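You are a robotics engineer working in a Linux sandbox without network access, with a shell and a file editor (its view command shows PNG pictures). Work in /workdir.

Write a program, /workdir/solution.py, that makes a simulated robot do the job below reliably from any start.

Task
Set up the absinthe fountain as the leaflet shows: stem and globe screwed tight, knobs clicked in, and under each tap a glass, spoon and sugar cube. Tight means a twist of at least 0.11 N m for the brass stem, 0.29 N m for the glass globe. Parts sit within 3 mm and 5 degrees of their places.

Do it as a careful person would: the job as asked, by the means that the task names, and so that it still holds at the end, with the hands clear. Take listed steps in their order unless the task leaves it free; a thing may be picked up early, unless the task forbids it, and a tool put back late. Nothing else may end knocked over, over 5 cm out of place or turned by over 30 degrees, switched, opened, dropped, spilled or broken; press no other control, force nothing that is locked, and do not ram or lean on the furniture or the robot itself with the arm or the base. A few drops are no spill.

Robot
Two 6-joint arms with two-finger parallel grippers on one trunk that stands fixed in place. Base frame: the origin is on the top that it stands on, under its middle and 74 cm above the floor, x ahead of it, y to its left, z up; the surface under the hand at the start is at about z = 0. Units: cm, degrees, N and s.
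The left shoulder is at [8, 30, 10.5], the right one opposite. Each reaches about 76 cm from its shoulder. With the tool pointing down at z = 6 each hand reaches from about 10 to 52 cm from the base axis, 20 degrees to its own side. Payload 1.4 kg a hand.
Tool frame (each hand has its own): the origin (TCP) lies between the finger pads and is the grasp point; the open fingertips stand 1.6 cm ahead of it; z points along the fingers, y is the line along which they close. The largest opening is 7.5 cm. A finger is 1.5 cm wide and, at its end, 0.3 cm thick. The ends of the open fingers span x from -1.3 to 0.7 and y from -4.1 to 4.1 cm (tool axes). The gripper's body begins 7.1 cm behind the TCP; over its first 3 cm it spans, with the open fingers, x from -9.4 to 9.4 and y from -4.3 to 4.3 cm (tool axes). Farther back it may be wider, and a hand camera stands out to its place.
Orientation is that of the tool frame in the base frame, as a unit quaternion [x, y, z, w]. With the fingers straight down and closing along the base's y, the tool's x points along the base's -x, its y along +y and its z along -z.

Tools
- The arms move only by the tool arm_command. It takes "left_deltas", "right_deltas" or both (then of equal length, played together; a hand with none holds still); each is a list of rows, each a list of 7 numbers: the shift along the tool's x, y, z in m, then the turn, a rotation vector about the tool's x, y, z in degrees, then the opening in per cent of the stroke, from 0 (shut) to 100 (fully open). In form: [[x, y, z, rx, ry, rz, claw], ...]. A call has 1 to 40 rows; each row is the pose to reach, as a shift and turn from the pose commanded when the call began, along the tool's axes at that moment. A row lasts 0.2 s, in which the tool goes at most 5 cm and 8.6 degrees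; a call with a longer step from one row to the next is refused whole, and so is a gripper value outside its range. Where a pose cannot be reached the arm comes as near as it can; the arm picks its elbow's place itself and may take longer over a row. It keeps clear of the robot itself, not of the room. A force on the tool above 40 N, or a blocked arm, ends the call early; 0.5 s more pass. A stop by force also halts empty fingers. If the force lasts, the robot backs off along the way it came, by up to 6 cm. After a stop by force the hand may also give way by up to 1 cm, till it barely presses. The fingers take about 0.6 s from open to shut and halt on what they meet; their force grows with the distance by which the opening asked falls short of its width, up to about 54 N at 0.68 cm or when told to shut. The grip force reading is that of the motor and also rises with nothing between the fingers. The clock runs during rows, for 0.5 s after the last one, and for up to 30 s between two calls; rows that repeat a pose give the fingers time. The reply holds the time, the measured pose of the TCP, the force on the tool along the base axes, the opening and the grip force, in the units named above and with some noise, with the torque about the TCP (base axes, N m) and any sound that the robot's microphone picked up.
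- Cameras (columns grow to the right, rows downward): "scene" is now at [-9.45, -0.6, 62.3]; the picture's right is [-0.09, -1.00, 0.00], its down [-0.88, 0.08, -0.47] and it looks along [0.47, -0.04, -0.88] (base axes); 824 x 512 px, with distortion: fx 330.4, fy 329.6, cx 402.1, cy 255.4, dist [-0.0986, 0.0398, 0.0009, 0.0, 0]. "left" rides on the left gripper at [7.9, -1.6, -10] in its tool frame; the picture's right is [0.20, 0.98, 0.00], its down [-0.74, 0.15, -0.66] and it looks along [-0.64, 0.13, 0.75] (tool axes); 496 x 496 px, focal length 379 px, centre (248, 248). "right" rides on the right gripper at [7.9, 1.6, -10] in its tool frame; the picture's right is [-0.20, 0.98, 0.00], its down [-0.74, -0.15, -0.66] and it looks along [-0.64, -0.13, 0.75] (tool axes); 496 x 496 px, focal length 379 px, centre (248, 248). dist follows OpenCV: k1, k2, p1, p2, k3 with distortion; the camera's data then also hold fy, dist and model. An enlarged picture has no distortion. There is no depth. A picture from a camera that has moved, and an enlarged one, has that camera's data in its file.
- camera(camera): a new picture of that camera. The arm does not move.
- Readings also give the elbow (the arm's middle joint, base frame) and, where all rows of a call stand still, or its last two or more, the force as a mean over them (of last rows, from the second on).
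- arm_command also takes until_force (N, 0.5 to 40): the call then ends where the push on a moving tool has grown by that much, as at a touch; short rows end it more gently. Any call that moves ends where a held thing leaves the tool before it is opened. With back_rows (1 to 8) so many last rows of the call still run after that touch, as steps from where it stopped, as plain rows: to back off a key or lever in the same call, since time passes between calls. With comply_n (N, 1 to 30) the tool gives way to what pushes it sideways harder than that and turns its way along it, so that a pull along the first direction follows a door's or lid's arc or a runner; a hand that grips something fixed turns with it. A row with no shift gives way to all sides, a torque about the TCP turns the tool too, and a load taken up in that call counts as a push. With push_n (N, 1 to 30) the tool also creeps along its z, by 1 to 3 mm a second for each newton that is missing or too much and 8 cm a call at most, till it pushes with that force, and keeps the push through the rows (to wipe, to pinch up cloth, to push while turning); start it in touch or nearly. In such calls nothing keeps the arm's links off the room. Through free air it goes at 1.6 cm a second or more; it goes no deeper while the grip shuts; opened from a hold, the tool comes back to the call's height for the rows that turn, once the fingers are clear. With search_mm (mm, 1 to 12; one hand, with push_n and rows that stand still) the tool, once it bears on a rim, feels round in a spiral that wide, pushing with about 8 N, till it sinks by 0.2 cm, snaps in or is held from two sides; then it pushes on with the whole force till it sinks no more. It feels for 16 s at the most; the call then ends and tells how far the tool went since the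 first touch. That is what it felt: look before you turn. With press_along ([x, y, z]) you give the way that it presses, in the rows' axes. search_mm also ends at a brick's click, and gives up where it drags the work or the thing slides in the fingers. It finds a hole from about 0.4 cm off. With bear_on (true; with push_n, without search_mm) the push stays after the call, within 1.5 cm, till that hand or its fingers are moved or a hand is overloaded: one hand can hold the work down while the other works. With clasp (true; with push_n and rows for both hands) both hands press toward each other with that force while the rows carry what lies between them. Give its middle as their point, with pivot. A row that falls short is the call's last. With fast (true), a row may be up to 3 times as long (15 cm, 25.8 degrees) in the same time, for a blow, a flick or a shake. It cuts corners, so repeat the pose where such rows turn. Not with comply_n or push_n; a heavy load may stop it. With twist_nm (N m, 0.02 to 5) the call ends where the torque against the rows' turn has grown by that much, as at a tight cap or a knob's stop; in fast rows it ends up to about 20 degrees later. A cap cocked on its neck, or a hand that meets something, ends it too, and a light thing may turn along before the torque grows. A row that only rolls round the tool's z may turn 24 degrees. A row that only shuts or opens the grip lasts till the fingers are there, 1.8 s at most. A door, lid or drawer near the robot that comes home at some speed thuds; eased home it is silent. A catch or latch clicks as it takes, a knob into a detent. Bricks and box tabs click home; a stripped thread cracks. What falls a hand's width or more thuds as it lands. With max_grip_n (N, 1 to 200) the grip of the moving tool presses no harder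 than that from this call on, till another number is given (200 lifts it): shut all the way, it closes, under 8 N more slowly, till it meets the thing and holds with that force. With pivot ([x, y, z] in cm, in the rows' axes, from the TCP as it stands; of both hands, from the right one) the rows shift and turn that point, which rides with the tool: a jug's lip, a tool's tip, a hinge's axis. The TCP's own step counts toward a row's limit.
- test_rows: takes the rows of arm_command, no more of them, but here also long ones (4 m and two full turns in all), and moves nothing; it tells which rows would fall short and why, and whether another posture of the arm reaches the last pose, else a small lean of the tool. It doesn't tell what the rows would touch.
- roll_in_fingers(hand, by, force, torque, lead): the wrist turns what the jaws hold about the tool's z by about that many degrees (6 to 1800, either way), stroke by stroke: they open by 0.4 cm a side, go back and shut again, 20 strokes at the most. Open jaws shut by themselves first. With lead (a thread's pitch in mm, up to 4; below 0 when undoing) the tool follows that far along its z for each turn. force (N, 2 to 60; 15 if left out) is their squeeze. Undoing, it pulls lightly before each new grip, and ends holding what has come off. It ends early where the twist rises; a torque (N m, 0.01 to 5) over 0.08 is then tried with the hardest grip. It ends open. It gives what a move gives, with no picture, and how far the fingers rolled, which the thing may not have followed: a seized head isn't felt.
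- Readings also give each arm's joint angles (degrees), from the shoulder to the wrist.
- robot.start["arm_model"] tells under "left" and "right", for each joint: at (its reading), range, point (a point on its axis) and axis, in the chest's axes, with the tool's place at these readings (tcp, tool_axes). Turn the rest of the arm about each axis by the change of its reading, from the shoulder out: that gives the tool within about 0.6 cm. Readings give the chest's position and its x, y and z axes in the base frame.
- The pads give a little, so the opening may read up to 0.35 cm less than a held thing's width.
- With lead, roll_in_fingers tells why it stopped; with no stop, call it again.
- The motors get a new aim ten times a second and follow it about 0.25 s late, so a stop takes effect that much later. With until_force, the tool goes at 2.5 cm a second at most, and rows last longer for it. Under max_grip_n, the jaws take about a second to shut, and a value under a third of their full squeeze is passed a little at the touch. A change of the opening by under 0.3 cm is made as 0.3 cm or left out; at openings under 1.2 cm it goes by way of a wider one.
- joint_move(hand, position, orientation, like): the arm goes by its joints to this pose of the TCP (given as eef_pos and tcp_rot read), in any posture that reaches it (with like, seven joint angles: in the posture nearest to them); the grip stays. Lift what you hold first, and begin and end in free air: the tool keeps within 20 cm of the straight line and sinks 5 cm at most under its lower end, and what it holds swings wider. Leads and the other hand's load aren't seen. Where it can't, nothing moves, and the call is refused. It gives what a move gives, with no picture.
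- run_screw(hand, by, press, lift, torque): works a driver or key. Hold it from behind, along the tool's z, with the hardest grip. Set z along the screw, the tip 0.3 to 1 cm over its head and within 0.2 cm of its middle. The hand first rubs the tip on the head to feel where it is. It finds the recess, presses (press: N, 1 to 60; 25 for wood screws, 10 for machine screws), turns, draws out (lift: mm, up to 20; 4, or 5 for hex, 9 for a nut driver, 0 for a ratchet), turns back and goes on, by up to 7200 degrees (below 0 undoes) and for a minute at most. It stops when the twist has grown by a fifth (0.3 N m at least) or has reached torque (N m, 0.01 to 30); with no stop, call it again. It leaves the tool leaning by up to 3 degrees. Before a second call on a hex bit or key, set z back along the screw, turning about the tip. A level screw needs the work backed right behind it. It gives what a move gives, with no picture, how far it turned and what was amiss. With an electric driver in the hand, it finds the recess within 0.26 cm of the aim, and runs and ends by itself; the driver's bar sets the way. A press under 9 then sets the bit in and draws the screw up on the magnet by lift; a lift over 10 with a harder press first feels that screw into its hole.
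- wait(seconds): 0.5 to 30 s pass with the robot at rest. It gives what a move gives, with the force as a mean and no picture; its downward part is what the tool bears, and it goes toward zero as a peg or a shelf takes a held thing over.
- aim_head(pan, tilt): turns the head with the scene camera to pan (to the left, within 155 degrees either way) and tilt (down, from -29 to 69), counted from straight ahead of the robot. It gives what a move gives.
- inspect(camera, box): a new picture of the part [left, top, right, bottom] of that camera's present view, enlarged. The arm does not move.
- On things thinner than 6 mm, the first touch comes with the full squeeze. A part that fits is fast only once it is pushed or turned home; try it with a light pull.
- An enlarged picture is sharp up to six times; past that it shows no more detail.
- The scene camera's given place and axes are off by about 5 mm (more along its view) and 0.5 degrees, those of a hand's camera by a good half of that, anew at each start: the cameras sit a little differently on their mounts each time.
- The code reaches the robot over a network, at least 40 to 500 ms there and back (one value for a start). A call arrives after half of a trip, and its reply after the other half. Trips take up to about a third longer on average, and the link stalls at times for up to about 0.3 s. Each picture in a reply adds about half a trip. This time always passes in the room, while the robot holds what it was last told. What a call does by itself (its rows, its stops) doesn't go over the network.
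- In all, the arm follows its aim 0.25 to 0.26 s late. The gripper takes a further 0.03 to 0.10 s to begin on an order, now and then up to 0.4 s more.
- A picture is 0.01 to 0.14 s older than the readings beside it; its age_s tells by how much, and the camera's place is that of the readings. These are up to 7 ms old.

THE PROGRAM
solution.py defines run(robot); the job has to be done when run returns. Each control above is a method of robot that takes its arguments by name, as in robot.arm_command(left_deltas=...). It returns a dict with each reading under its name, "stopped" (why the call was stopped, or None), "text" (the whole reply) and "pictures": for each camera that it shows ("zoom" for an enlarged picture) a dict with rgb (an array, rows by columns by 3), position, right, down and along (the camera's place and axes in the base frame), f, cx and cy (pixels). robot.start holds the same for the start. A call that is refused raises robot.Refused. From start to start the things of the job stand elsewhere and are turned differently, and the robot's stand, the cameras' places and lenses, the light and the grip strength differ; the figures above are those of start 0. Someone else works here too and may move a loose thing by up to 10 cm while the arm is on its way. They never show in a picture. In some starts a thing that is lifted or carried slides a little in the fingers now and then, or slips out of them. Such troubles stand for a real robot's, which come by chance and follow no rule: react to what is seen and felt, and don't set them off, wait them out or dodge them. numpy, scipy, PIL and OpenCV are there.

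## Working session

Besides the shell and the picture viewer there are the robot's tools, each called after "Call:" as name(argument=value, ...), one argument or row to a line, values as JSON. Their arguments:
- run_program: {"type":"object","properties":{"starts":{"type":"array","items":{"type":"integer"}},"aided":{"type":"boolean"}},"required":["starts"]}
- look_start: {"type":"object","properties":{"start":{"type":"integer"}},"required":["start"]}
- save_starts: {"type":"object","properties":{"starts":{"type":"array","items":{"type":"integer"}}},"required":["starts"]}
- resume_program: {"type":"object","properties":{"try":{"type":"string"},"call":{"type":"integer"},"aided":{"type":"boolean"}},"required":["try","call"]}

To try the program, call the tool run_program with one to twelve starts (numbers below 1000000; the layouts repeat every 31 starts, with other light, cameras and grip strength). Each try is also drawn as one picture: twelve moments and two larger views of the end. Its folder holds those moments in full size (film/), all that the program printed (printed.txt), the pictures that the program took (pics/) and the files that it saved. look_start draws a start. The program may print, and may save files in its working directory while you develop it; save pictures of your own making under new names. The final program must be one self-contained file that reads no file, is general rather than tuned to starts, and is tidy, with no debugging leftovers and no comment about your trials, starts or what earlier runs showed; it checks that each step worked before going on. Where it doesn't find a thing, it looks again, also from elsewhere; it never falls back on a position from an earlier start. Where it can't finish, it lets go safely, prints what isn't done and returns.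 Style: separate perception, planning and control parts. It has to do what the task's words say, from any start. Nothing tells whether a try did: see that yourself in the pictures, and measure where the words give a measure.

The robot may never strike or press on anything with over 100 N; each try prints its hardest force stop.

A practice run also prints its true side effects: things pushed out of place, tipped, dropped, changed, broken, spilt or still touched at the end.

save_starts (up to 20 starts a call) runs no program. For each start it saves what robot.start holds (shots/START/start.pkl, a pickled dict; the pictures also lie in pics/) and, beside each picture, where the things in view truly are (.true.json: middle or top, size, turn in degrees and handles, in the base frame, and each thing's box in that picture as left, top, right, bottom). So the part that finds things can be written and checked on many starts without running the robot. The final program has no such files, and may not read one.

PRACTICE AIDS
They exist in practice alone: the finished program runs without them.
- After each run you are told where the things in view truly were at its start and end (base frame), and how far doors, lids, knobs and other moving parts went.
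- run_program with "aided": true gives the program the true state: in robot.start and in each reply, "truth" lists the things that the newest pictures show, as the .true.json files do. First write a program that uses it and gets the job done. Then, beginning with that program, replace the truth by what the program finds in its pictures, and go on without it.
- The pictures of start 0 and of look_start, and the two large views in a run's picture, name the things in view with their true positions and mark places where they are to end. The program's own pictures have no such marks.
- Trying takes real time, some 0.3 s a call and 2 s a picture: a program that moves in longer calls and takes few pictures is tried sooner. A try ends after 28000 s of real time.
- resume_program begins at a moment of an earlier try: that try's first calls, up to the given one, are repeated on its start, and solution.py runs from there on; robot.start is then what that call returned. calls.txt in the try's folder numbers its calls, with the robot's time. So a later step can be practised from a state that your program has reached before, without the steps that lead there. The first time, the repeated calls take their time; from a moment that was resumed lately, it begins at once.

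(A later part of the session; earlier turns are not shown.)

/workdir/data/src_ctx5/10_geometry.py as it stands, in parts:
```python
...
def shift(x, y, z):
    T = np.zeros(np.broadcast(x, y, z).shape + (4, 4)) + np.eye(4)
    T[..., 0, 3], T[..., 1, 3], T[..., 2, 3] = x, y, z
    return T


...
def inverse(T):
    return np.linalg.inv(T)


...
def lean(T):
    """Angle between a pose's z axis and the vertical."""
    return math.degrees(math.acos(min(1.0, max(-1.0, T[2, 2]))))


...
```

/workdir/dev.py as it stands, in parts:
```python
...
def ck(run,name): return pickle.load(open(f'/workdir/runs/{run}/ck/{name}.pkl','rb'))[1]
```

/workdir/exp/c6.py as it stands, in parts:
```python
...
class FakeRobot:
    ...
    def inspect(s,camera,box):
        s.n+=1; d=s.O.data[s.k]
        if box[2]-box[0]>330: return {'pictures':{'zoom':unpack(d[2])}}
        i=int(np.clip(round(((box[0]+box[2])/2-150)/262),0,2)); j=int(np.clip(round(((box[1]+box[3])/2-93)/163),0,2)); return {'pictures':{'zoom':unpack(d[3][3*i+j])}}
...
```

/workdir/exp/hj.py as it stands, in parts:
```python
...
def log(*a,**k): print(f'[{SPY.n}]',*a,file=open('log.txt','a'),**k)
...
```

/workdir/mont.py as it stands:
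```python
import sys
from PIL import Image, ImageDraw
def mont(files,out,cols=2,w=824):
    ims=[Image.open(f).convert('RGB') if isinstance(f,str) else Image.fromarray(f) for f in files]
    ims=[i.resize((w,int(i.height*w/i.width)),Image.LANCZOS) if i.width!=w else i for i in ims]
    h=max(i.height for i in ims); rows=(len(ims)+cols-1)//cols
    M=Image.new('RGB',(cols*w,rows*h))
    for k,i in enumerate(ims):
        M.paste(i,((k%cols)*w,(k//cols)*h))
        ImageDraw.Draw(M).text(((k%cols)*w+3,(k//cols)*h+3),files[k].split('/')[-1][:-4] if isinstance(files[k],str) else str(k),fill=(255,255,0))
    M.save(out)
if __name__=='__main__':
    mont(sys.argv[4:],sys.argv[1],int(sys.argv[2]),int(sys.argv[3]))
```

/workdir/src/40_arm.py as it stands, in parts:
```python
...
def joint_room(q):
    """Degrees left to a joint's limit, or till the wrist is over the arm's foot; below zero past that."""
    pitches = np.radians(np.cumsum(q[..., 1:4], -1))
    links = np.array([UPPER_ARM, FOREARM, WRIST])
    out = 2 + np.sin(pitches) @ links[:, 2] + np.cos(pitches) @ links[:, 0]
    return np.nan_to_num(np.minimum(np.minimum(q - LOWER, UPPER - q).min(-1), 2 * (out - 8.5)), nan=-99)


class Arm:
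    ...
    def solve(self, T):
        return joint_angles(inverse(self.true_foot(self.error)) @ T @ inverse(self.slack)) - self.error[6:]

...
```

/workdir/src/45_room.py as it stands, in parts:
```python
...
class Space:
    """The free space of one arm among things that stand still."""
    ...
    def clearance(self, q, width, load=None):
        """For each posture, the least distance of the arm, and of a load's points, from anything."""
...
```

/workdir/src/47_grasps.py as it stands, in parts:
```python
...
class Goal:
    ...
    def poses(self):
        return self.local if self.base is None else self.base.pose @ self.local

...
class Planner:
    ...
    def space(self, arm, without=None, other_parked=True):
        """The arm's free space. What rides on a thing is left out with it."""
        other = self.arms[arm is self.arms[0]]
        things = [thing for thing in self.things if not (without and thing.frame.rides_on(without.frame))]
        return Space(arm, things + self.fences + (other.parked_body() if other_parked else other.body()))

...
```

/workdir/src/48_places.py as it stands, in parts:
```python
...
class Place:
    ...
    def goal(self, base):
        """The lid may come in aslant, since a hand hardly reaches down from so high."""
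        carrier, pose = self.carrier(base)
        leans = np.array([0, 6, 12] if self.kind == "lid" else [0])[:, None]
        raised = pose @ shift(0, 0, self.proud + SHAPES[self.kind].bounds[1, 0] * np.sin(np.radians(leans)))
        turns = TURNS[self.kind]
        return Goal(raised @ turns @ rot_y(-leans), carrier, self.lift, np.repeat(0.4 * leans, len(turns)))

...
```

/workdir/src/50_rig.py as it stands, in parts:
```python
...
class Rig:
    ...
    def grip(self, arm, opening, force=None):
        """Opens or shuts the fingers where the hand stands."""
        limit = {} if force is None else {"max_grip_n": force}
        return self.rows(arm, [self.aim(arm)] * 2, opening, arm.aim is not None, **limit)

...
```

Call:
run_program(
  starts=[0,1,2,3,4,5],
  aided=true,
)

```text
start 0: the program ran to its end; ended at 851 s after 396 calls; force stops 0; side effects: fountain stem is still touched; fountain sugar1 is still touched; picture: runs/042_start0/film.png
truly, at the start (base frame, cm): marble base middle [24.1, -12.0, 2.6], turned 123.0 degrees; brass lid middle [44.0, 15.3, 1.9], turned 40.0 degrees; absinthe glass middle [26.5, 36.5, 5.0], turned -99.0 degrees; slotted spoon middle [43.4, -19.4, 1.7], turned -15.0 degrees; sugar cube middle [44.3, 3.2, 1.2], turned -74.0 degrees; absinthe glass middle [35.3, 25.8, 5.0], turned -146.0 degrees; slotted spoon middle [49.1, -20.9, 1.7], turned -15.0 degrees; sugar cube middle [45.8, -0.9, 1.2], turned -64.0 degrees; brass stem middle [54.3, -35.9, 1.5], turned 14.0 degrees; green tap knob middle [34.2, -41.8, 0.9], turned 171.0 degrees; green tap knob middle [42.7, -7.8, 0.9], turned 90.0 degrees; glass globe middle [31.7, 11.8, 5.6], turned -153.0 degrees; small wooden block middle [40.5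, -31.5, 1.0], turned 0.0 degrees; spoon rest middle [46.6, -18.9, 0.8], turned -105.0 degrees; pick block middle [33.5, 51.0, 1.3], turned 0.0 degrees; cocktail pick middle [25.5, 51.0, 6.9], turned 90.0 degrees
truly, at the end (base frame, cm): marble base middle [24.1, -11.9, 2.6], turned 123.0 degrees; brass crossarm middle [19.5, -43.5, 1.5], turned 134.0 degrees; brass lid middle [44.0, 15.3, 1.9], turned 40.0 degrees; absinthe glass middle [18.8, -3.8, 7.1], turned 177.0 degrees; slotted spoon middle [31.5, -18.8, 12.3], turned 123.0 degrees; absinthe glass middle [29.4, -20.1, 7.1], turned -148.0 degrees; slotted spoon middle [20.8, -2.4, 12.3], turned 123.0 degrees; sugar cube middle [45.6, -0.9, 7.9], turned -63.0 degrees; brass stem middle [24.1, -11.9, 12.2], turned 127.0 degrees; green tap knob middle [34.2, -41.8, 0.9], turned 171.0 degrees; green tap knob middle [42.7, -7.8, 0.9], turned 90.0 degrees; glass globe middle [31.7, 11.8, 5.6], turned -153.0 degrees; sugar dish middle [45.1, 1.0, 0.4], turned -69.0 degrees; fountain leaflet middle [64.1, -9.0, 13.3], turned -90.0 degrees; spoon rest middle [46.6, -18.9, 0.8], turned -105.0 degrees; small wooden block middle [40.5, -31.5, 1.0], turned 0.0 degrees
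stem@206 glass@244 glass@281 spoon@306 spoon@333 cube@369 Setback: no way was found to bring the cube to its place
[378]   ^ at fill>insert>bring
Setback: no way was found to bring the cube to its place
[381]   ^ at fill>insert>bring
Setback: no way was found to bring the cube to its place
[384]   ^ at fill>insert>bring
Setback: no way was found to bring the cube to its place
[386]   ^ at fill>insert>bring
Setback: no way was found to bring the cube to its place
[388]   ^ at fill>insert>bring
Setback: no way was found to bring the cube to its place
[390]   ^ at fill>insert>bring
Setback: no way was found to bring the cube to its place
[392]   ^ at fill>insert>bring
Setback: no way was found to bring the cube to its place
[394]   ^ at fill>insert>bring
Not done: cube, crossarm, knob, knob, globe, lid

END calls 396 real 691s cpu 72s sim None

start 1: the program ran to its end; ended at 656 s after 375 calls; force stops 0; side effects: fountain spoon1 is still touched; picture: runs/042_start1/film.png
truly, at the start (base frame, cm): marble base middle [24.0, -1.8, 2.6], turned 86.0 degrees; brass crossarm middle [16.8, -46.3, 1.5], turned 73.0 degrees; brass lid middle [39.5, 26.2, 1.9], turned -124.0 degrees; absinthe glass middle [51.4, 30.7, 5.0], turned -65.0 degrees; slotted spoon middle [40.8, -18.9, 1.7], turned -15.0 degrees; sugar cube middle [37.0, 0.3, 1.2], turned -67.0 degrees; absinthe glass middle [13.7, 19.5, 5.0], turned -170.0 degrees; slotted spoon middle [46.4, -20.4, 1.7], turned -15.0 degrees; sugar cube middle [39.0, -3.6, 1.2], turned -57.0 degrees; brass stem middle [38.4, -41.0, 1.5], turned -150.0 degrees; green tap knob middle [12.4, -9.3, 0.9], turned -140.0 degrees; green tap knob middle [27.9, -34.6, 0.9], turned -75.0 degrees; glass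 globe middle [46.0, 13.5, 5.6], turned 14.0 degrees; small wooden block middle [40.5, -31.5, 1.0], turned 0.0 degrees; spoon rest middle [43.9, -18.4, 0.8], turned -105.0 degrees; pick block middle [33.5, 51.0, 1.3], turned 0.0 degrees
truly, at the end (base frame, cm): marble base middle [24.0, -1.8, 2.6], turned 86.0 degrees; brass crossarm middle [16.8, -46.3, 1.5], turned 73.0 degrees; brass lid middle [39.5, 26.2, 1.9], turned -124.0 degrees; absinthe glass middle [23.3, -11.6, 7.1], turned -131.0 degrees; slotted spoon middle [20.9, -11.4, 12.3], turned -95.0 degrees; sugar cube middle [37.0, 0.3, 1.2], turned -67.0 degrees; absinthe glass middle [24.6, 7.9, 7.1], turned 141.0 degrees; slotted spoon middle [46.4, -20.4, 18.0], turned -15.0 degrees; sugar cube middle [39.0, -3.6, 1.2], turned -57.0 degrees; brass stem middle [24.0, -1.8, 12.2], turned -114.0 degrees; green tap knob middle [12.4, -9.3, 0.9], turned -140.0 degrees; green tap knob middle [27.9, -34.6, 0.9], turned -75.0 degrees; glass globe middle [46.0, 13.5, 5.6], turned 14.0 degrees; spoon rest middle [43.9, -18.4, 0.8], turned -105.0 degrees; small wooden block middle [40.5, -31.5, 1.0], turned 0.0 degrees; fountain leaflet middle [64.6, -13.3, 13.3], turned -91.0 degrees
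Setback: the fingers did not close on the stem
[50]   ^ at fill>insert>bring>take>shut_on
stem@175 Setback: the glass is not where it was
[178]   ^ at fill>insert>bring>take>reach
[178] look again ['glass']
[180] still missing []
glass@231 glass@268 Setback: the spoon is not seen in the hand
[293]   ^ at fill>insert>line_up>look_in_hand
Setback: the spoon is not seen in the hand
[299]   ^ at fill>insert>bring>set_down>line_up>look_in_hand
Setback: the spoon is not seen in the hand
Setback: the spoon is not seen in the hand
[305]   ^ at fill>insert>line_up>look_in_hand
Setback: the spoon is not seen in the hand
Setback: the spoon is not seen in the hand
[311]   ^ at fill>insert>line_up>look_in_hand
spoon@344 Setback: no way was found to bring the spoon to its place
[354]   ^ at fill>insert>bring
Setback: no way was found to bring the spoon to its place
[357]   ^ at fill>insert>bring
Setback: no way was found to bring the spoon to its place
[360]   ^ at fill>insert>bring
Setback: no way was found to bring the spoon to its place
[363]   ^ at fill>insert>bring
Setback: no way was found to bring the spoon to its place
[366]   ^ at fill>insert>bring
Setback: no way was found to bring the spoon to its place
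[369]   ^ at fill>insert>bring
Setback: no way was found to bring the spoon to its place
[371]   ^ at fill>insert>bring
Setback: no way was found to bring the spoon to its place
[373]   ^ at fill>insert>bring
Not done: spoon, cube, cube, crossarm, knob, knob, globe, lid

END calls 375 real 549s cpu 65s sim None

start 2: the program ran to its end; ended at 1194 s after 643 calls; force stops 0; side effects: none; picture: runs/042_start2/film.png
truly, at the start (base frame, cm): marble base middle [31.5, 11.7, 2.6], turned -94.0 degrees; brass crossarm middle [26.8, -20.5, 1.5], turned -92.0 degrees; brass lid middle [35.5, 32.8, 1.9], turned -38.0 degrees; absinthe glass middle [22.8, 35.2, 5.0], turned 62.0 degrees; slotted spoon middle [43.6, -1.0, 1.7], turned 5.0 degrees; sugar cube middle [47.0, 18.0, 1.2], turned -87.0 degrees; absinthe glass middle [13.4, 50.7, 5.0], turned -136.0 degrees; slotted spoon middle [49.3, -0.5, 1.7], turned 5.0 degrees; sugar cube middle [47.6, 13.7, 1.2], turned -77.0 degrees; brass stem middle [14.5, 1.1, 1.5], turned -97.0 degrees; green tap knob middle [33.9, -31.6, 0.9], turned -76.0 degrees; green tap knob middle [17.5, 14.3, 0.9], turned -77.0 degrees; glass globe middle [48.4, 46.1, 5.6], turned 120.0 degrees; sugar dish middle [47.3, 15.8, 0.4], turned -82.0 degrees; small wooden block middle [40.5, -11.5, 1.0], turned 0.0 degrees; fountain leaflet middle [64.5, 10.8, 13.3], turned -89.0 degrees
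truly, at the end (base frame, cm): marble base middle [31.5, 11.7, 2.6], turned -94.0 degrees; brass crossarm middle [31.5, 11.7, 17.7], turned -72.0 degrees; brass lid middle [35.5, 32.8, 1.9], turned -38.0 degrees; absinthe glass middle [30.9, 1.8, 7.1], turned -17.0 degrees; slotted spoon middle [33.2, 1.8, 12.3], turned 86.0 degrees; sugar cube middle [30.8, 1.8, 13.2], turned 176.0 degrees; absinthe glass middle [32.2, 21.5, 7.1], turned 152.0 degrees; slotted spoon middle [34.4, 21.3, 12.3], turned 86.0 degrees; sugar cube middle [32.0, 21.3, 13.2], turned -94.0 degrees; brass stem middle [31.5, 11.7, 12.2], turned 137.0 degrees; green tap knob middle [33.9, 4.6, 19.0], turned -51.0 degrees; green tap knob middle [17.5, 14.3, 0.9], turned -77.0 degrees; glass globe middle [48.4, 46.1, 5.6], turned 120.0 degrees
[31] look again ['glass']
[69] still missing []
stem@187 Setback: the glass is not where it was
[191]   ^ at fill>insert>bring>take>reach
[191] look again ['glass']
[196] still missing []
glass@237 Setback: the glass is not where it was
[240]   ^ at fill>insert>bring>take>reach
[240] look again ['glass']
[242] still missing []
glass@278 spoon@321 spoon@365 cube@409 cube@443 Setback: the left arm was stopped: stopped in row 6 (left hand): the held thing left the tool; the commanded pose is now the measured one
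[460]   ^ at fill>insert>bring>carry>travel>follow>rows
[462] look again ['crossarm']
[464] still missing []
crossarm@510 knob@572 Setback: the left arm was stopped: stopped in row 2 (left hand): the arm was blocked (forearm on something outside); the commanded pose is now the measured one
[579]   ^ at fill>insert>bring>take>reach>glide>rows
Setback: the left arm was stopped: stopped in row 2 (left hand): the arm was blocked (forearm on something outside); the commanded pose is now the measured one
[588]   ^ at fill>insert>bring>take>reach>glide>rows
Setback: the left arm was stopped: stopped in row 2 (left hand): the arm was blocked (forearm on something outside); the commanded pose is now the measured one
[597]   ^ at fill>insert>bring>take>reach>glide>rows
Setback: the left arm was stopped: stopped in row 2 (left hand): the arm was blocked (forearm on something outside); the commanded pose is now the measured one
[606]   ^ at fill>insert>bring>take>reach>glide>rows
Setback: the left arm was stopped: stopped in row 2 (left hand): the arm was blocked (forearm on something outside); the commanded pose is now the measured one
[615]   ^ at fill>insert>bring>take>reach>glide>rows
Setback: the left arm was stopped: stopped in row 2 (left hand): the arm was blocked (forearm on something outside); the commanded pose is now the measured one
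[624]   ^ at fill>insert>bring>take>reach>glide>rows
Setback: arm_command was refused: row 1 steps farther than a row can; nothing moved
[632]   ^ at fill>insert>bring>take>reach>glide>rows>call
Setback: arm_command was refused: row 1 steps farther than a row can; nothing moved
[640]   ^ at fill>insert>bring>take>reach>glide>rows>call
Not done: knob, globe, lid

END calls 643 real 963s cpu 98s sim 1194.2

start 3: the program ran to its end; ended at 1207 s after 686 calls; force stops 0; side effects: none; picture: runs/042_start3/film.png
truly, at the start (base frame, cm): marble base middle [32.7, -6.1, 2.6], turned -89.0 degrees; brass crossarm middle [34.8, -46.6, 1.5], turned 7.0 degrees; brass lid middle [36.7, 31.8, 1.9], turned 31.0 degrees; absinthe glass middle [25.1, 15.1, 5.0], turned 17.0 degrees; slotted spoon middle [42.9, -18.2, 1.7], turned 5.0 degrees; sugar cube middle [44.8, -0.2, 1.2], turned -83.0 degrees; absinthe glass middle [25.8, 34.2, 5.0], turned 7.0 degrees; slotted spoon middle [48.7, -17.7, 1.7], turned 5.0 degrees; sugar cube middle [45.8, -4.5, 1.2], turned -73.0 degrees; brass stem middle [22.6, -20.9, 1.5], turned 87.0 degrees; green tap knob middle [15.5, -10.3, 0.9], turned -121.0 degrees; green tap knob middle [26.3, -35.9, 0.9], turned -55.0 degrees; glass globe middle [45.7, 15.4, 5.6], turned 15.0 degrees; small wooden block middle [40.5, -31.5, 1.0], turned 0.0 degrees; spoon rest middle [45.7, -16.6, 0.8], turned -85.0 degrees; pick block middle [33.5, 51.0, 1.3], turned 0.0 degrees
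truly, at the end (base frame, cm): marble base middle [32.7, -6.1, 2.6], turned -89.0 degrees; brass crossarm middle [32.7, -6.1, 17.7], turned 91.0 degrees; brass lid middle [32.7, -6.2, 31.5], turned -19.0 degrees; absinthe glass middle [32.8, -15.9, 7.1], turned -28.0 degrees; slotted spoon middle [35.4, -15.9, 12.3], turned 91.0 degrees; sugar cube middle [32.5, 3.7, 13.2], turned -90.0 degrees; absinthe glass middle [32.5, 3.6, 7.1], turned -28.0 degrees; slotted spoon middle [35.0, 3.8, 12.3], turned 92.0 degrees; sugar cube middle [32.9, -15.8, 13.2], turned -179.0 degrees; brass stem middle [32.7, -6.1, 12.2], turned -139.0 degrees; green tap knob middle [32.6, 1.4, 19.0], turned -139.0 degrees; green tap knob middle [32.8, -13.6, 19.0], turned -160.0 degrees; glass globe middle [32.7, -6.1, 24.8], turned -44.0 degrees
stem@162 glass@189 glass@228 spoon@261 spoon@296 cube@329 cube@359 crossarm@398 cube@422 knob@482 knob@528 crossarm@543 globe@651 lid@684 
END calls 686 real 1069s cpu 106s sim None

start 4: the program ran to its end; ended at 1686 s after 823 calls; force stops 0; side effects: none; picture: runs/042_start4/film.png
truly, at the start (base frame, cm): marble base middle [20.1, -7.5, 2.6], turned 108.0 degrees; brass crossarm middle [40.7, -51.2, 1.5], turned 34.0 degrees; brass lid middle [20.8, 29.0, 1.9], turned 180.0 degrees; absinthe glass middle [18.7, 18.3, 5.0], turned 47.0 degrees; slotted spoon middle [44.6, -21.0, 1.7], turned -6.0 degrees; sugar cube middle [37.2, 3.7, 1.2], turned -110.0 degrees; absinthe glass middle [31.8, 17.4, 5.0], turned -47.0 degrees; slotted spoon middle [50.3, -21.7, 1.7], turned -6.0 degrees; sugar cube middle [36.0, -0.6, 1.2], turned -100.0 degrees; brass stem middle [22.8, -33.8, 1.5], turned -27.0 degrees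; green tap knob middle [25.9, -26.3, 0.9], turned -82.0 degrees; green tap knob middle [34.5, -10.2, 0.9], turned -144.0 degrees; glass globe middle [47.5, 21.1, 5.6], turned -19.0 degrees; small wooden block middle [40.5, -31.5, 1.0], turned 0.0 degrees; spoon rest middle [47.6, -20.0, 0.8], turned -96.0 degrees; pick block middle [33.5, 51.0, 1.3], turned 0.0 degrees
truly, at the end (base frame, cm): marble base middle [20.0, -7.5, 2.6], turned 109.0 degrees; brass lid middle [20.8, 29.0, 1.9], turned 180.0 degrees; absinthe glass middle [17.0, 1.7, 7.1], turned 64.0 degrees; slotted spoon middle [25.5, -16.1, 12.3], turned 108.0 degrees; sugar cube middle [23.1, -16.8, 13.2], turned -162.0 degrees; absinthe glass middle [23.1, -16.7, 7.1], turned -82.0 degrees; slotted spoon middle [19.2, 2.6, 12.3], turned 109.0 degrees; sugar cube middle [16.9, 1.7, 13.2], turned 18.0 degrees; brass stem middle [20.0, -7.5, 12.2], turned -92.0 degrees; green tap knob middle [34.5, -10.2, 0.9], turned -144.0 degrees; glass globe middle [47.5, 21.1, 5.6], turned -19.0 degrees
stem@178 glass@210 glass@247 spoon@275 spoon@313 cube@341 Setback: the cube is not where it was
[345]   ^ at fill>insert>bring>take>reach
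[345] look again ['cube']
[351] still missing []
cube@388 Setback: the cube is not where it was
[392]   ^ at fill>adjust>take>reach
[392] look again ['cube']
[461] still missing ['cube']
Setback: no cube was found
[461]   ^ at find_all
[461] look again ['cube']
[520] still missing ['cube']
Setback: no cube was found
[520]   ^ at find_all
[520] look again ['cube']
[582] still missing ['cube']
Setback: no cube was found
[582]   ^ at find_all
[582] look again ['cube']
[640] still missing ['cube']
Setback: no cube was found
[640]   ^ at find_all
[640] look again ['cube']
[702] still missing ['cube']
Setback: no cube was found
[702]   ^ at find_all
[702] look again ['cube']
[761] still missing ['cube']
Setback: no cube was found
[761]   ^ at find_all
[761] look again ['cube']
[822] still missing ['cube']
Setback: no cube was found
[822]   ^ at find_all
Not done: cube, crossarm, knob, knob, globe, lid

END calls 823 real 1201s cpu 153s sim 1685.4

start 5: the program ran to its end; ended at 1601 s after 856 calls; force stops 0; side effects: none; picture: runs/042_start5/film.png
truly, at the start (base frame, cm): marble base middle [31.8, 24.4, 2.6], turned -94.0 degrees; brass crossarm middle [44.6, -22.6, 1.5], turned -31.0 degrees; brass lid middle [32.8, 45.7, 1.9], turned -26.0 degrees; absinthe glass middle [18.0, 16.6, 5.0], turned -45.0 degrees; slotted spoon middle [42.9, 12.5, 1.7], turned 4.0 degrees; sugar cube middle [46.2, 31.0, 1.2], turned -103.0 degrees; absinthe glass middle [15.4, 42.8, 5.0], turned 73.0 degrees; slotted spoon middle [48.7, 12.9, 1.7], turned 4.0 degrees; sugar cube middle [45.6, 26.7, 1.2], turned -93.0 degrees; brass stem middle [14.2, 1.0, 1.5], turned 69.0 degrees; green tap knob middle [45.9, -11.7, 0.9], turned -22.0 degrees; green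 tap knob middle [28.0, 1.6, 0.9], turned -64.0 degrees; sugar dish middle [45.9, 28.8, 0.4], turned -98.0 degrees; spoon rest middle [45.7, 14.0, 0.8], turned -86.0 degrees; fountain leaflet middle [62.8, 18.3, 13.3], turned -89.0 degrees; small wooden block middle [40.5, -1.5, 1.0], turned 0.0 degrees
truly, at the end (base frame, cm): marble base middle [31.8, 24.4, 2.6], turned -95.0 degrees; brass crossarm middle [31.8, 24.4, 17.7], turned 85.0 degrees; brass lid middle [32.8, 45.7, 1.9], turned -26.0 degrees; absinthe glass middle [30.9, 14.6, 7.1], turned -59.0 degrees; slotted spoon middle [34.9, 33.8, 12.3], turned 86.0 degrees; sugar cube middle [32.4, 34.0, 13.2], turned 174.0 degrees; absinthe glass middle [32.4, 34.1, 7.1], turned -33.0 degrees; slotted spoon middle [33.4, 14.5, 12.3], turned 85.0 degrees; sugar cube middle [30.8, 14.6, 13.2], turned -95.0 degrees; brass stem middle [31.8, 24.4, 12.2], turned -104.0 degrees; green tap knob middle [31.2, 16.9, 19.0], turned -104.0 degrees; green tap knob middle [32.4, 31.9, 19.0], turned 166.0 degrees; glass globe middle [31.8, 24.4, 24.8], turned -145.0 degrees
stem@162 glass@198 glass@224 spoon@255 spoon@288 Setback: the cube could not be lined up
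[354]   ^ at fill>insert>line_up
Setback: no way was found to bring the cube to its place
[357]   ^ at fill>insert>bring
cube@382 glass@418 spoon@443 Setback: the cube is not quite in its place
[488]   ^ at fill
cube@522 Setback: the left arm was stopped: stopped in row 5 (left hand): the held thing left the tool; the commanded pose is now the measured one
[534]   ^ at fill>insert>bring>take>glide>follow>rows
[536] look again ['crossarm']
[538] still missing []
crossarm@582 knob@655 knob@706 crossarm@733 globe@855 Setback: the cube cannot be reached
[855]   ^ at fill>adjust>hold_on
Setback: the cube cannot be reached
[855]   ^ at fill>adjust>hold_on
Setback: the cube cannot be reached
[855]   ^ at fill>adjust>hold_on
Setback: the cube cannot be reached
[855]   ^ at fill>adjust>hold_on
Setback: the cube cannot be reached
[855]   ^ at fill>adjust>hold_on
Not done: cube, cube, lid

END calls 856 real 1341s cpu 134s sim 1600.7
```

```bash
cd /workdir && cat > lg.sh <<'EOF'
#!/bin/bash
# lg.sh run from to [pattern to drop]
awk -v a=$2 -v b=$3 '{ if (match($0,/^\[[0-9]+\]/)) n=substr($0,2,RLENGTH-2)+0; if (n>=a && n<=b) print }' runs/$1/log.txt | grep -v -E "${4:-cand|agree}" | cut -c1-${W:-200}
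EOF
chmod +x lg.sh; ./lg.sh 042_start0 177 202 'fit|agree'| awk 'NR%2==1'; ./lg.sh 042_start0 369 378; echo; ./lg.sh 042_start1 41 52; ./lg.sh 042_start1 175 181 agree; ./lg.sh 042_start1 268 296 cand;  ./lg.sh 042_start1 344 354
```

```text
[182] stopped: stopped in row 12 (left hand): the torque grew by the amount asked; the commanded pose is now the measured one
[186]       ease F [0.4, 1.8, 4.5] M [-0.39, -0.03, -0.01] tcp [ 24.13 -11.9   11.35] yaw 71.7
[188]       ease F [-0.1, 0.5, 6.3] M [-0.23, 0.1, 0.08] tcp [ 24.11 -11.91  11.34] yaw 71.1
[190]       ease F [0.5, 1.8, 5.0] M [-0.58, 0.07, 0.15] tcp [ 24.07 -11.92  11.34] yaw 70.5
[192]       ease F [0.5, 2.2, 5.5] M [-0.66, 0.05, 0.16] tcp [ 24.01 -11.9   11.33] yaw 69.2
[194]       ease F [2.3, 0.5, 5.0] M [-0.35, 0.21, 0.14] tcp [ 24.   -11.88  11.34] yaw 66.2
[196]       ease F [2.2, 1.3, 6.6] M [-0.51, 0.2, 0.17] tcp [ 23.96 -11.8   11.29] yaw 62.3
[198]       ease F [1.4, 3.1, 6.0] M [-0.82, 0.25, 0.22] tcp [ 23.92 -11.79  11.3 ] yaw 57.7
[200]       ease F [2.0, -0.4, 6.0] M [-0.21, 0.38, 0.55] tcp [ 23.95 -11.85  11.3 ] yaw 52.1
[202]       ease F [-0.4, -3.4, 1.1] M [0.35, -0.15, 0.44] tcp [ 24.42 -11.85  11.4 ] yaw 49.5
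[369]    fit 1.2s base 0.80/0.83 mv 0.03,0.1; stem 0.70/0.79 mv 0.02,0.1; glass 0.66/0.00 mv 0.01,0.1; glass 0.53/0.66 mv 0.03,0.6; spoon 0.80/0.00 mv 0.04,0.1; spoon 0.76/0.73 mv 0.02,0.2; cube 0.76/
[369]
        REVIEW
        stem [0.03 0.02 0.03]0.4 TRUE [ 0.   -0.    0.05]t0
        glass [ 0.05 -0.03  0.  ]0.3 TRUE [ 0.12 -0.03 -0.05]t0
        glass [-0.01  0.05 -0.02]0.1 TRUE [-0.04 -0.02 -0.05]t0
        spoon [0.03 0.07 0.01]0.2 TRUE [0.04 0.03 0.03]0.0t0
        spoon [-0.01  0.12  0.03]0.3 TRUE [0.02 0.07 0.03]0.0t0
        cube [0.02 0.01 0.01]2.6 TRUE [-0.04 -0.02  0.03]1.0t0
[369] == PLACE cube cpu 58
[369] park left
[369] take cube[46.4 -1.   1.2] right tilt 12 at [-0.2  0.   2.1]
[369] reach cube[46.4 -1.   1.2] right tilt 12 at [-0.2  0.   2.1] 
[372]    fit 0.2s cube 0.87/0.86 mv 0.12,1.6; tool [-0.1  -0.1   0.08  0.18  0.11 -0.  ]
[378]    fit 0.1s cube 0.88/0.81 mv 0.28,1.6; tool [-0.08  0.04 -0.03  0.04  0.02  0.07]
[378]    fit 0.1s cube 0.88/0.82 mv 0.08,0.2;
[378]   ^ at fill>insert>bring
[378] SETBACK no way was found to bring the cube to its place
[378] rise right 3.00

[45]    fit 0.3s stem 0.85/0.84 mv 0.33,0.1; tool [-0.53 -0.23  0.    0.06 -0.47  0.06]
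[50]   ^ at fill>insert>bring>take>shut_on
[50] SETBACK the fingers did not close on the stem
[50] let_go right
[52] == PLACE stem cpu 24
[52] park left
[52] take stem[ 37.7 -41.7   1.5] right tilt 54 at [-0.4  0.   9.1]
[52] reach stem[ 37.7 -41.7   1.5] right tilt 54 at [-0.4  0.   9.1] 
[175]    fit 0.5s base 0.81/0.84 mv 0.04,0.1; stem 0.59/0.84 mv 0.04,0.2; tool [ 0.07  0.04 -0.04  0.14 -0.05 -0.04]
[175]
        REVIEW
        stem [-0.    0.01 -0.01]0.1 TRUE [-0.    0.    0.05]t0
[175] == PLACE glass cpu 29
[175] park right
[175] take glass[51.3 29.8  5. ] left tilt 24 at [0. 0. 9.]
[175] reach glass[51.3 29.8  5. ] left tilt 24 at [0. 0. 9.] 
[178]    fit 0.3s glass 0.00/0.00 mv 0.00,0.0; tool [ 0.  0. -0. -0. -0. -0.]
[178]   ^ at fill>insert>bring>take>reach
[178] SETBACK the glass is not where it was
[178] == PLACE glass cpu 31
[178] look again ['glass']
[180]    cand glass 0.66 [54.8 35.1  5. ]
[180] still missing []
[180] park left
[181] take glass[13.3 19.   5. ] right tilt 24 at [0. 0. 9.]
[181] reach glass[13.3 19.   5. ] right tilt 24 at [0. 0. 9.] 
[268]    fit 0.7s base 0.78/0.80 mv 0.02,0.1; stem 0.68/0.81 mv 0.07,0.1; glass 0.67/0.74 mv 0.10,1.0; glass 0.76/0.00 mv 0.02,2.5; tool [ 0.02  0.03 -0.03  0.04 -0.07 -0.05]
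[268]       agree base 0.79 seen 0.87
[268]       agree stem 0.68 seen 0.74
[268]       agree glass 0.71 seen 1.63
[268]       agree glass 0.76 seen 1.00
[268]
        REVIEW
        stem [0.   0.04 0.08]0.2 TRUE [-0.    0.    0.05]t0
        glass [-0.07  0.05 -0.  ]0.1 TRUE [-0.02  0.01 -0.05]t0
        glass [ 0.01  0.02 -0.01]0.0 TRUE [-0.08  0.08 -0.05]t0
[268] == PLACE spoon cpu 43
[268] park left
[269] take spoon[ 40.1 -19.8   1.7] right tilt 33 at [-0.  -7.3  0.8]
[269] reach spoon[ 40.1 -19.8   1.7] right tilt 33 at [-0.  -7.3  0.8] 
[272]    fit 0.3s spoon 0.76/0.73 mv 0.03,0.2; tool [-0.2  -0.11 -0.02  0.15 -0.18  0.23]
[283]    fit 0.2s spoon 0.77/0.67 mv 0.09,0.4; tool [-0.05 -0.05 -0.02  0.21 -0.1   0.02]
[283]       agree spoon 0.75 seen 1.32
[283]    fit 0.2s spoon 0.76/0.67 mv 0.01,0.0;
[283]       agree spoon 0.74 seen 1.32
[283] carry right goal[24.2  7.3 12.2]
[284] line_up right goal[24.2  7.3 12.2] 0.70 
[286]    fit 0.6s base 0.80/0.83 mv 0.00,0.0; stem 0.54/0.76 mv 0.06,0.1; glass 0.00/0.62 mv 0.00,0.1; spoon 0.00/0.00 mv 0.18,0.4; tool [ 0.05 -0.13  0.03  0.11  0.04  0.36]
[286]       agree base 0.83 seen 0.76
[286]       agree spoon 0.30 seen 0.40
[286]    fit 0.1s spoon 0.00/0.46 mv 0.56,3.3;
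[286]       agree spoon 0.48 seen 0.47
[286]    fit 0.1s spoon 0.00/0.00 mv 0.00,0.0;
[286]       agree spoon 0.48 seen 0.47
[293]    fit 0.6s base 0.81/0.83 mv 0.00,0.0; stem 0.63/0.72 mv 0.00,0.1; glass 0.00/0.60 mv 0.01,0.2; spoon 0.00/0.00 mv 0.13,0.2; tool [ 0.12 -0.04 -0.01 -0.02 -0.04  0.17]
[293]       agree base 0.84 seen 0.83
[293]       agree spoon 0.31 seen 0.48
[293]    fit 0.1s spoon 0.00/0.00 mv 0.00,0.0;
[293]       agree spoon 0.31 seen 0.48
[293]    fit 0.1s spoon 0.00/0.39 mv 3.07,21.8;
[293]       agree spoon 0.36 seen 0.31
[293]   ^ at fill>insert>line_up>look_in_hand
[293] SETBACK the spoon is not seen in the hand
[293] rise right 3.00
[296]    fit 0.1s spoon 0.00/0.00 mv 0.00,0.0; tool [ 0.  0.  0. -0.  0.  0.]
[296]       agree spoon 0.30 seen 0.47
[296]    fit 0.1s spoon 0.00/0.41 mv 1.37,7.9;
[296]       agree spoon 0.43 seen 0.50
[296]    fit 0.1s spoon 0.00/0.44 mv 0.90,4.4;
[296]       agree spoon 0.44 seen 0.57
[296] == PLACE spoon cpu 47
[296] carry right goal[24.1  7.3 12.2]
[344]    fit 0.9s base 0.73/0.83 mv 0.02,0.2; stem 0.00/0.77 mv 0.03,0.2; glass 0.00/0.68 mv 0.00,0.5; glass 0.77/0.00 mv 0.02,1.4; spoon 0.00/0.67 mv 0.14,1.3; tool [-0.01  0.02  0.01 -0.12 -0.09  0.
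[344]
        REVIEW
        stem [0.02 0.   0.01]0.1 TRUE [-0.    0.    0.05]t0
        glass [-0.08  0.13 -0.01]0.3 TRUE [-0.02  0.01 -0.05]t0
        glass [ 0.01  0.02 -0.01]0.1 TRUE [-0.08  0.08 -0.05]t0
        spoon [-0.05 -0.04  0.  ]1.4 TRUE [0.01 0.05 0.03]-1.0t0
[344] == PLACE spoon cpu 58
[344] park left
[344] take spoon[ 45.7 -21.3   1.7] right tilt 33 at [-0.  -7.3  0.8]
[344] reach spoon[ 45.7 -21.3   1.7] right tilt 33 at [-0.  -7.3  0.8] 
[347]    fit 0.3s spoon 0.74/0.75 mv 0.01,0.1; tool [-0.07 -0.01 -0.02 -0.02 -0.09  0.02]
[354]    fit 0.2s spoon 0.75/0.61 mv 0.08,0.6; tool [-0.02 -0.03 -0.    0.08  0.09 -0.06]
[354]    fit 0.2s spoon 0.75/0.62 mv 0.01,0.0;
[354]   ^ at fill>insert>bring
[354] SETBACK no way was found to bring the spoon to its place
[354] rise right 3.00
```

```bash
cd /workdir && cat > exp/why.py <<'EOF'
from dev import *
def why(space,grip,tools,lift,n=2):
    arm=space.arm; sh=tools.shape[:2]; tools=tools.reshape(-1,4,4); st=[(0,0,grip.opening),(0,lift,grip.width),(grip.back,0,grip.opening),(grip.back/2,0,grip.opening),(0,lift/2,grip.width)]
    qs=[arm.solve(shift(0,0,u)@tools@shift(0,0,-b)) for b,u,w in st]
    room=np.min([np.minimum(joint_room(q),81-np.abs(np.nan_to_num(q[:,4]))) for q in qs],0)
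    ok=np.flatnonzero(room>1.6)
    if not len(ok): i=room.argmax(); print('    ',arm.name,'ik only: room %.1f'%room[i],divmod(int(i),sh[1]),[q[i].round() for q in qs[:3]]); return
    g=np.array([space.clearance(q[ok],s[2]) for q,s in zip(qs,st)])
    for k in np.argsort(-g.min(0))[:n]:
        i=ok[k]; j=g[:,k].argmin(); fr=[(Space(arm,[t]).clearance(qs[j][i],st[j][2])[0],t.kind) for t in space.things]; own=Space(arm,[]).clearance(qs[j][i],st[j][2])[0]
        print('    ',arm.name,divmod(int(i),sh[1]),'room %.1f'%room[i],g[:,k],qs[j][i].round(),'own %.2f'%own,[(round(float(a),1),b) for a,b in fr if a<own-1e-3 and a<.6])
def why_held(J):
    arm=[a for a in J.rig.arms if a.held][0]; th=arm.held; print(th.kind,'grasp',inverse(th.frame.pose)[:3,3],lean(inverse(th.frame.pose)),'lean',lean(th.pose))
    for p in J.places:
        if p.kind==th.kind and not p.thing:
            g=p.goal(J.base); why(J.planner.space(arm,th),arm.grip,g.poses@inverse(th.frame.pose)[None,None],g.lift)
if __name__=='__main__':
    why_held(ck(sys.argv[1],sys.argv[2]))
EOF
export PYTHONPATH=$PYTHONPATH:exp:.; python exp/why.py 042_start0 0378x; python exp/why.py 042_start1 0354x;  python exp/why.py 042_start5 0357x; python - <<'EOF'
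from mont import mont
import inspect; print(inspect.getsource(mont))
EOF
```

```text
cube grasp [-0.05 -0.04  1.76] 166.81750128880793 lean 0.9164521404189572
     right (0, 1) room 16.1 [0.04 1.55 2.48 1.26 0.8 ] [67.  2. 97. 66. 11. 30.] own 3.50 [(0.2, 'glass'), (0.0, 'spoon')]
     right (0, 2) room 12.8 [0.04 1.55 2.48 1.26 0.8 ] [ 68.   2.  97.  69.  -8. -58.] own 3.50 [(0.3, 'glass'), (0.5, 'stem'), (0.0, 'spoon')]
spoon grasp [-0.12 -7.29  0.68] 147.31917601572144 lean 0.46782647094631225
     right (0, 0) room 2.3 [2.49 2.56 1.64 2.06 2.52] [81. 26. 67. 86. 31. 86.] own 1.64 []
cube grasp [-0.12 -2.04  0.5 ] 163.48247251534863 lean 22.974718024564307
     left (0, 2) room 19.3 [-0.81  0.21  1.08  0.   -0.28] [-29.  -3. 107.  63.   1. -16.] own 3.50 [(-0.8, 'glass'), (-0.3, 'spoon')]
     left (0, 3) room 10.2 [-0.8   0.32  1.3   0.15 -0.27] [  6.  -3. 107.  72. -12. -71.] own 3.50 [(-0.8, 'glass'), (-0.2, 'spoon')]
     left (0, 2) room 15.7 [-0.8   0.24  1.11  0.01 -0.26] [ 13.  -5. 109.  67.  12.  24.] own 3.50 [(-0.8, 'glass'), (-0.2, 'spoon')]
def mont(files,out,cols=2,w=824):
    ims=[Image.open(f).convert('RGB') if isinstance(f,str) else Image.fromarray(f) for f in files]
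    ims=[i.resize((w,int(i.height*w/i.width)),Image.LANCZOS) if i.width!=w else i for i in ims]
    h=max(i.height for i in ims); rows=(len(ims)+cols-1)//cols
    M=Image.new('RGB',(cols*w,rows*h))
    for k,i in enumerate(ims):
        M.paste(i,((k%cols)*w,(k//cols)*h))
        ImageDraw.Draw(M).text(((k%cols)*w+3,(k//cols)*h+3),files[k].split('/')[-1][:-4] if isinstance(files[k],str) else str(k),fill=(255,255,0))
    M.save(out)
```

View /workdir/runs/042_start1/fits/0286.jpg

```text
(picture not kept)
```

```bash
cd /workdir && W=260 ./lg.sh 042_start4 351 392 'cand|base 0.. seen|agree [bsg]'; W=240 ./lg.sh 042_start5 296 357 'cand|agree|lower'
```

```text
[351] still missing []
[351] park left
[351] take cube[35.8  0.3  1.2] right tilt 12 at [-0.2  0.   2.1]
[351] reach cube[35.8  0.3  1.2] right tilt 12 at [-0.2  0.   2.1] 
[354]    fit 0.2s cube 0.88/0.86 mv 0.05,0.6; tool [-0.12  0.01  0.12  0.08  0.11 -0.11]
[362]    fit 0.2s cube 0.75/0.75 mv 0.29,2.6; tool [-0.01  0.03 -0.01 -0.01 -0.06  0.14]
[362]       agree cube 0.75 seen 1.04
[362]    fit 0.1s cube 0.75/0.76 mv 0.02,0.8;
[362]       agree cube 0.76 seen 1.02
[362] carry right goal[ 22.8 -17.3  12.4]
[363] line_up right goal[ 22.8 -17.3  12.4] 0.70 
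[365]    fit 0.6s base 0.66/0.84 mv 0.01,0.0; stem 0.74/0.69 mv 0.04,0.1; spoon 0.67/0.74 mv 0.05,0.1; cube 0.57/0.68 mv 0.23,0.6; tool [ 0.13  0.11 -0.07 -0.27 -0.26 -0.24]
[365]       agree cube 0.64 seen 1.11
[365]    fit 0.2s cube 0.55/0.69 mv 0.02,0.4;
[365]       agree cube 0.64 seen 1.13
[365]    fit 0.2s cube 0.00/0.69 mv 0.07,0.7;
[365]       agree cube 0.61 seen 1.11
[372]    fit 0.6s base 0.68/0.84 mv 0.01,0.0; stem 0.77/0.63 mv 0.01,0.0; spoon 0.67/0.72 mv 0.02,0.0; cube 0.66/0.73 mv 0.10,0.3; tool [ 0.06 -0.01 -0.05 -0.14 -0.31  0.02]
[372]       agree cube 0.71 seen 1.11
[372]    fit 0.2s cube 0.66/0.74 mv 0.16,2.4;
[372]       agree cube 0.72 seen 1.12
[379]    fit 0.6s base 0.68/0.84 mv 0.01,0.0; stem 0.76/0.68 mv 0.01,0.0; spoon 0.70/0.75 mv 0.01,0.0; cube 0.60/0.72 mv 0.09,0.4; tool [ 0.06  0.05 -0.05 -0.1  -0.26 -0.13]
[379]       agree cube 0.67 seen 1.13
[379]    fit 0.2s cube 0.61/0.74 mv 0.05,0.3;
[379]       agree cube 0.69 seen 1.16
[382]    fit 0.6s base 0.68/0.84 mv 0.01,0.0; stem 0.77/0.65 mv 0.01,0.0; spoon 0.68/0.74 mv 0.01,0.0; cube 0.65/0.75 mv 0.07,0.4; tool [ 0.04  0.04 -0.05 -0.11 -0.24 -0.1 ]
[382]       agree cube 0.71 seen 1.14
[382]    fit 0.2s cube 0.64/0.75 mv 0.01,0.3;
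[382]       agree cube 0.71 seen 1.14
[382] lower right goal[ 22.8 -17.3  12.4] 0.10
[384] let_go right
[388]    fit 1.3s base 0.84/0.85 mv 0.02,0.1; stem 0.71/0.69 mv 0.03,0.1; glass 0.68/0.00 mv 0.04,0.1; glass 0.68/0.61 mv 0.01,0.1; spoon 0.79/0.00 mv 0.00,0.2; spoon 0.68/0.76 mv 0.03,0.1; cube 0.54/0.00 mv 0.70,4.9; cube 0.79/0.79 mv 0.06,1.2; tool [ 0.03 -0
[388]       agree cube 0.57 seen 1.00
[388]       agree cube 0.78 seen 1.84
[388]
        REVIEW
        stem [0.   0.02 0.01]0.2 TRUE [0.   0.   0.05]t0
        glass [ 0.04  0.05 -0.02]0.1 TRUE [ 0.12  0.16 -0.05]t0
        glass [-0.04  0.   -0.03]0.2 TRUE [-0.09 -0.06 -0.05]t0
        spoon [-0.02  0.04  0.01]0.1 TRUE [-0.01  0.16  0.03]0.0t0
        spoon [ 0.03 -0.02  0.03]0.4 TRUE [0.12 0.03 0.03]-1.0t0
        cube! [0.02 0.66 0.  ]5.3 TRUE [0.09 0.06 0.03]-1.0t0
        cube [ 0.02 -0.04  0.01]1.3 TRUE [ 0.   -0.1   0.03]-1.0t0
[388] == PLACE cube cpu 60
[388] park right
[389] take cube[17.2  1.5 13.2] left tilt 12 at [-0.2  0.   2.1] 0.60 
[389] reach cube[17.2  1.5 13.2] left tilt 12 at [-0.2  0.   2.1] 
[392]    fit 0.6s base 0.74/0.85 mv 0.00,0.1; stem 0.71/0.71 mv 0.01,0.2; spoon 0.63/0.55 mv 0.03,0.0; cube 0.53/0.00 mv 0.00,1.4; tool [-0.03  0.01 -0.03 -0.03 -0.18 -0.24]
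[392]   ^ at fill>adjust>take>reach
[392] SETBACK the cube is not where it was
[392] == PLACE cube cpu 61
[392] look again ['cube']
[301]    fit 0.1s cube 0.78/0.66 mv 0.10,1.9; tool [-0.02  0.03  0.02 -0.05 -0.08  0.06]
[301]    fit 0.1s cube 0.80/0.68 mv 0.03,0.4;
[301] carry left goal[31.  14.6 12.4]
[303] line_up left goal[31.  14.6 12.4] 0.70 
[305]    fit 0.6s base 0.74/0.00 mv 0.00,0.0; stem 0.75/0.85 mv 0.06,0.1; spoon 0.63/0.67 mv 0.04,0.1; cube 0.47/0.66 mv 0.23,2.6; tool [-0.01 -0.17 -0.02 -0.42  0.17 -0.18]
[305]    fit 0.1s cube 0.46/0.72 mv 0.07,1.5;
[305]    fit 0.2s cube 0.51/0.59 mv 0.48,20.3;
[311]    fit 0.5s base 0.75/0.00 mv 0.00,0.0; stem 0.74/0.88 mv 0.02,0.1; spoon 0.68/0.63 mv 0.01,0.1; cube 0.67/0.63 mv 0.33,0.3; tool [-0.16 -0.14  0.13 -0.25  0.02  0.05]
[311]    fit 0.1s cube 0.66/0.62 mv 0.02,0.8;
[311]    fit 0.3s cube 0.00/0.75 mv 4.15,29.2;
[317]    fit 0.6s base 0.74/0.00 mv 0.00,0.0; stem 0.75/0.84 mv 0.01,0.0; spoon 0.66/0.68 mv 0.00,0.0; cube 0.49/0.65 mv 0.16,0.3; tool [-0.07 -0.11 -0.01 -0.26  0.07 -0.03]
[317]    fit 0.1s cube 0.52/0.66 mv 0.04,2.0;
[317]    fit 0.2s cube 0.57/0.74 mv 2.04,15.3;
[321]    fit 0.5s base 0.74/0.00 mv 0.00,0.0; stem 0.73/0.81 mv 0.02,0.0; spoon 0.71/0.75 mv 0.01,0.1; cube 0.00/0.00 mv 0.07,0.6; tool [-0.03 -0.08 -0.05 -0.45  0.25  0.3 ]
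[321]    fit 0.1s cube 0.00/0.00 mv 0.00,0.0;
[321]    fit 0.2s cube 0.48/0.00 mv 1.92,14.3;
[328]    fit 0.6s base 0.73/0.87 mv 0.01,0.1; stem 0.72/0.81 mv 0.00,0.0; spoon 0.62/0.79 mv 0.03,0.1; cube 0.00/0.00 mv 0.11,0.2; tool [-0.07 -0.09 -0.03 -0.23 -0.02 -0.01]
[328]    fit 0.1s cube 0.49/0.00 mv 0.73,14.4;
[328]    fit 0.2s cube 0.37/0.00 mv 0.61,6.6;
[335]    fit 0.5s base 0.73/0.00 mv 0.00,0.0; stem 0.72/0.86 mv 0.02,0.0; spoon 0.00/0.57 mv 0.01,0.0; cube 0.00/0.00 mv 0.17,0.7; tool [ 0.1  -0.06 -0.09 -0.19  0.69  0.1 ]
[335]    fit 0.1s cube 0.00/0.00 mv 0.00,0.0;
[335]    fit 0.2s cube 0.45/0.00 mv 0.63,10.2;
[342]    fit 0.5s base 0.73/0.00 mv 0.00,0.0; stem 0.69/0.81 mv 0.02,0.0; spoon 0.00/0.61 mv 0.01,0.0; cube 0.47/0.00 mv 0.36,0.5; tool [-0.15 -0.05  0.09 -0.31  0.21 -0.43]
[342]    fit 0.1s cube 0.48/0.00 mv 0.07,1.3;
[342]    fit 0.2s cube 0.46/0.00 mv 0.10,8.4;
[349]    fit 0.5s base 0.74/0.00 mv 0.00,0.0; stem 0.72/0.86 mv 0.01,0.0; spoon 0.00/0.53 mv 0.00,0.1; cube 0.45/0.00 mv 0.20,0.6; tool [-0.18  0.06  0.07 -0.4  -0.04  0.07]
[349]    fit 0.1s cube 0.00/0.00 mv 0.00,0.0;
[349]    fit 0.2s cube 0.47/0.00 mv 0.10,2.6;
[354]   ^ at fill>insert>line_up
[354] SETBACK the cube could not be lined up
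[354] rise left 3.00
[357]    fit 0.2s cube 0.00/0.00 mv 0.00,0.0; tool [ 0.  0.  0. -0. -0.  0.]
[357]    fit 0.1s cube 0.46/0.00 mv 0.37,16.5;
[357]    fit 0.3s cube 0.00/0.68 mv 1.42,14.8;
[357] == PLACE cube cpu 61
[357]   ^ at fill>insert>bring
[357] SETBACK no way was found to bring the cube to its place
[357] rise left 3.00
```

```bash
cd /workdir && python - <<'EOF'
from mont import mont
mont(['runs/042_start5/fits/0305.jpg','runs/042_start4/fits/0388.jpg'],'pics/m.png',1,1320)
EOF
```

```text
(no output)
```

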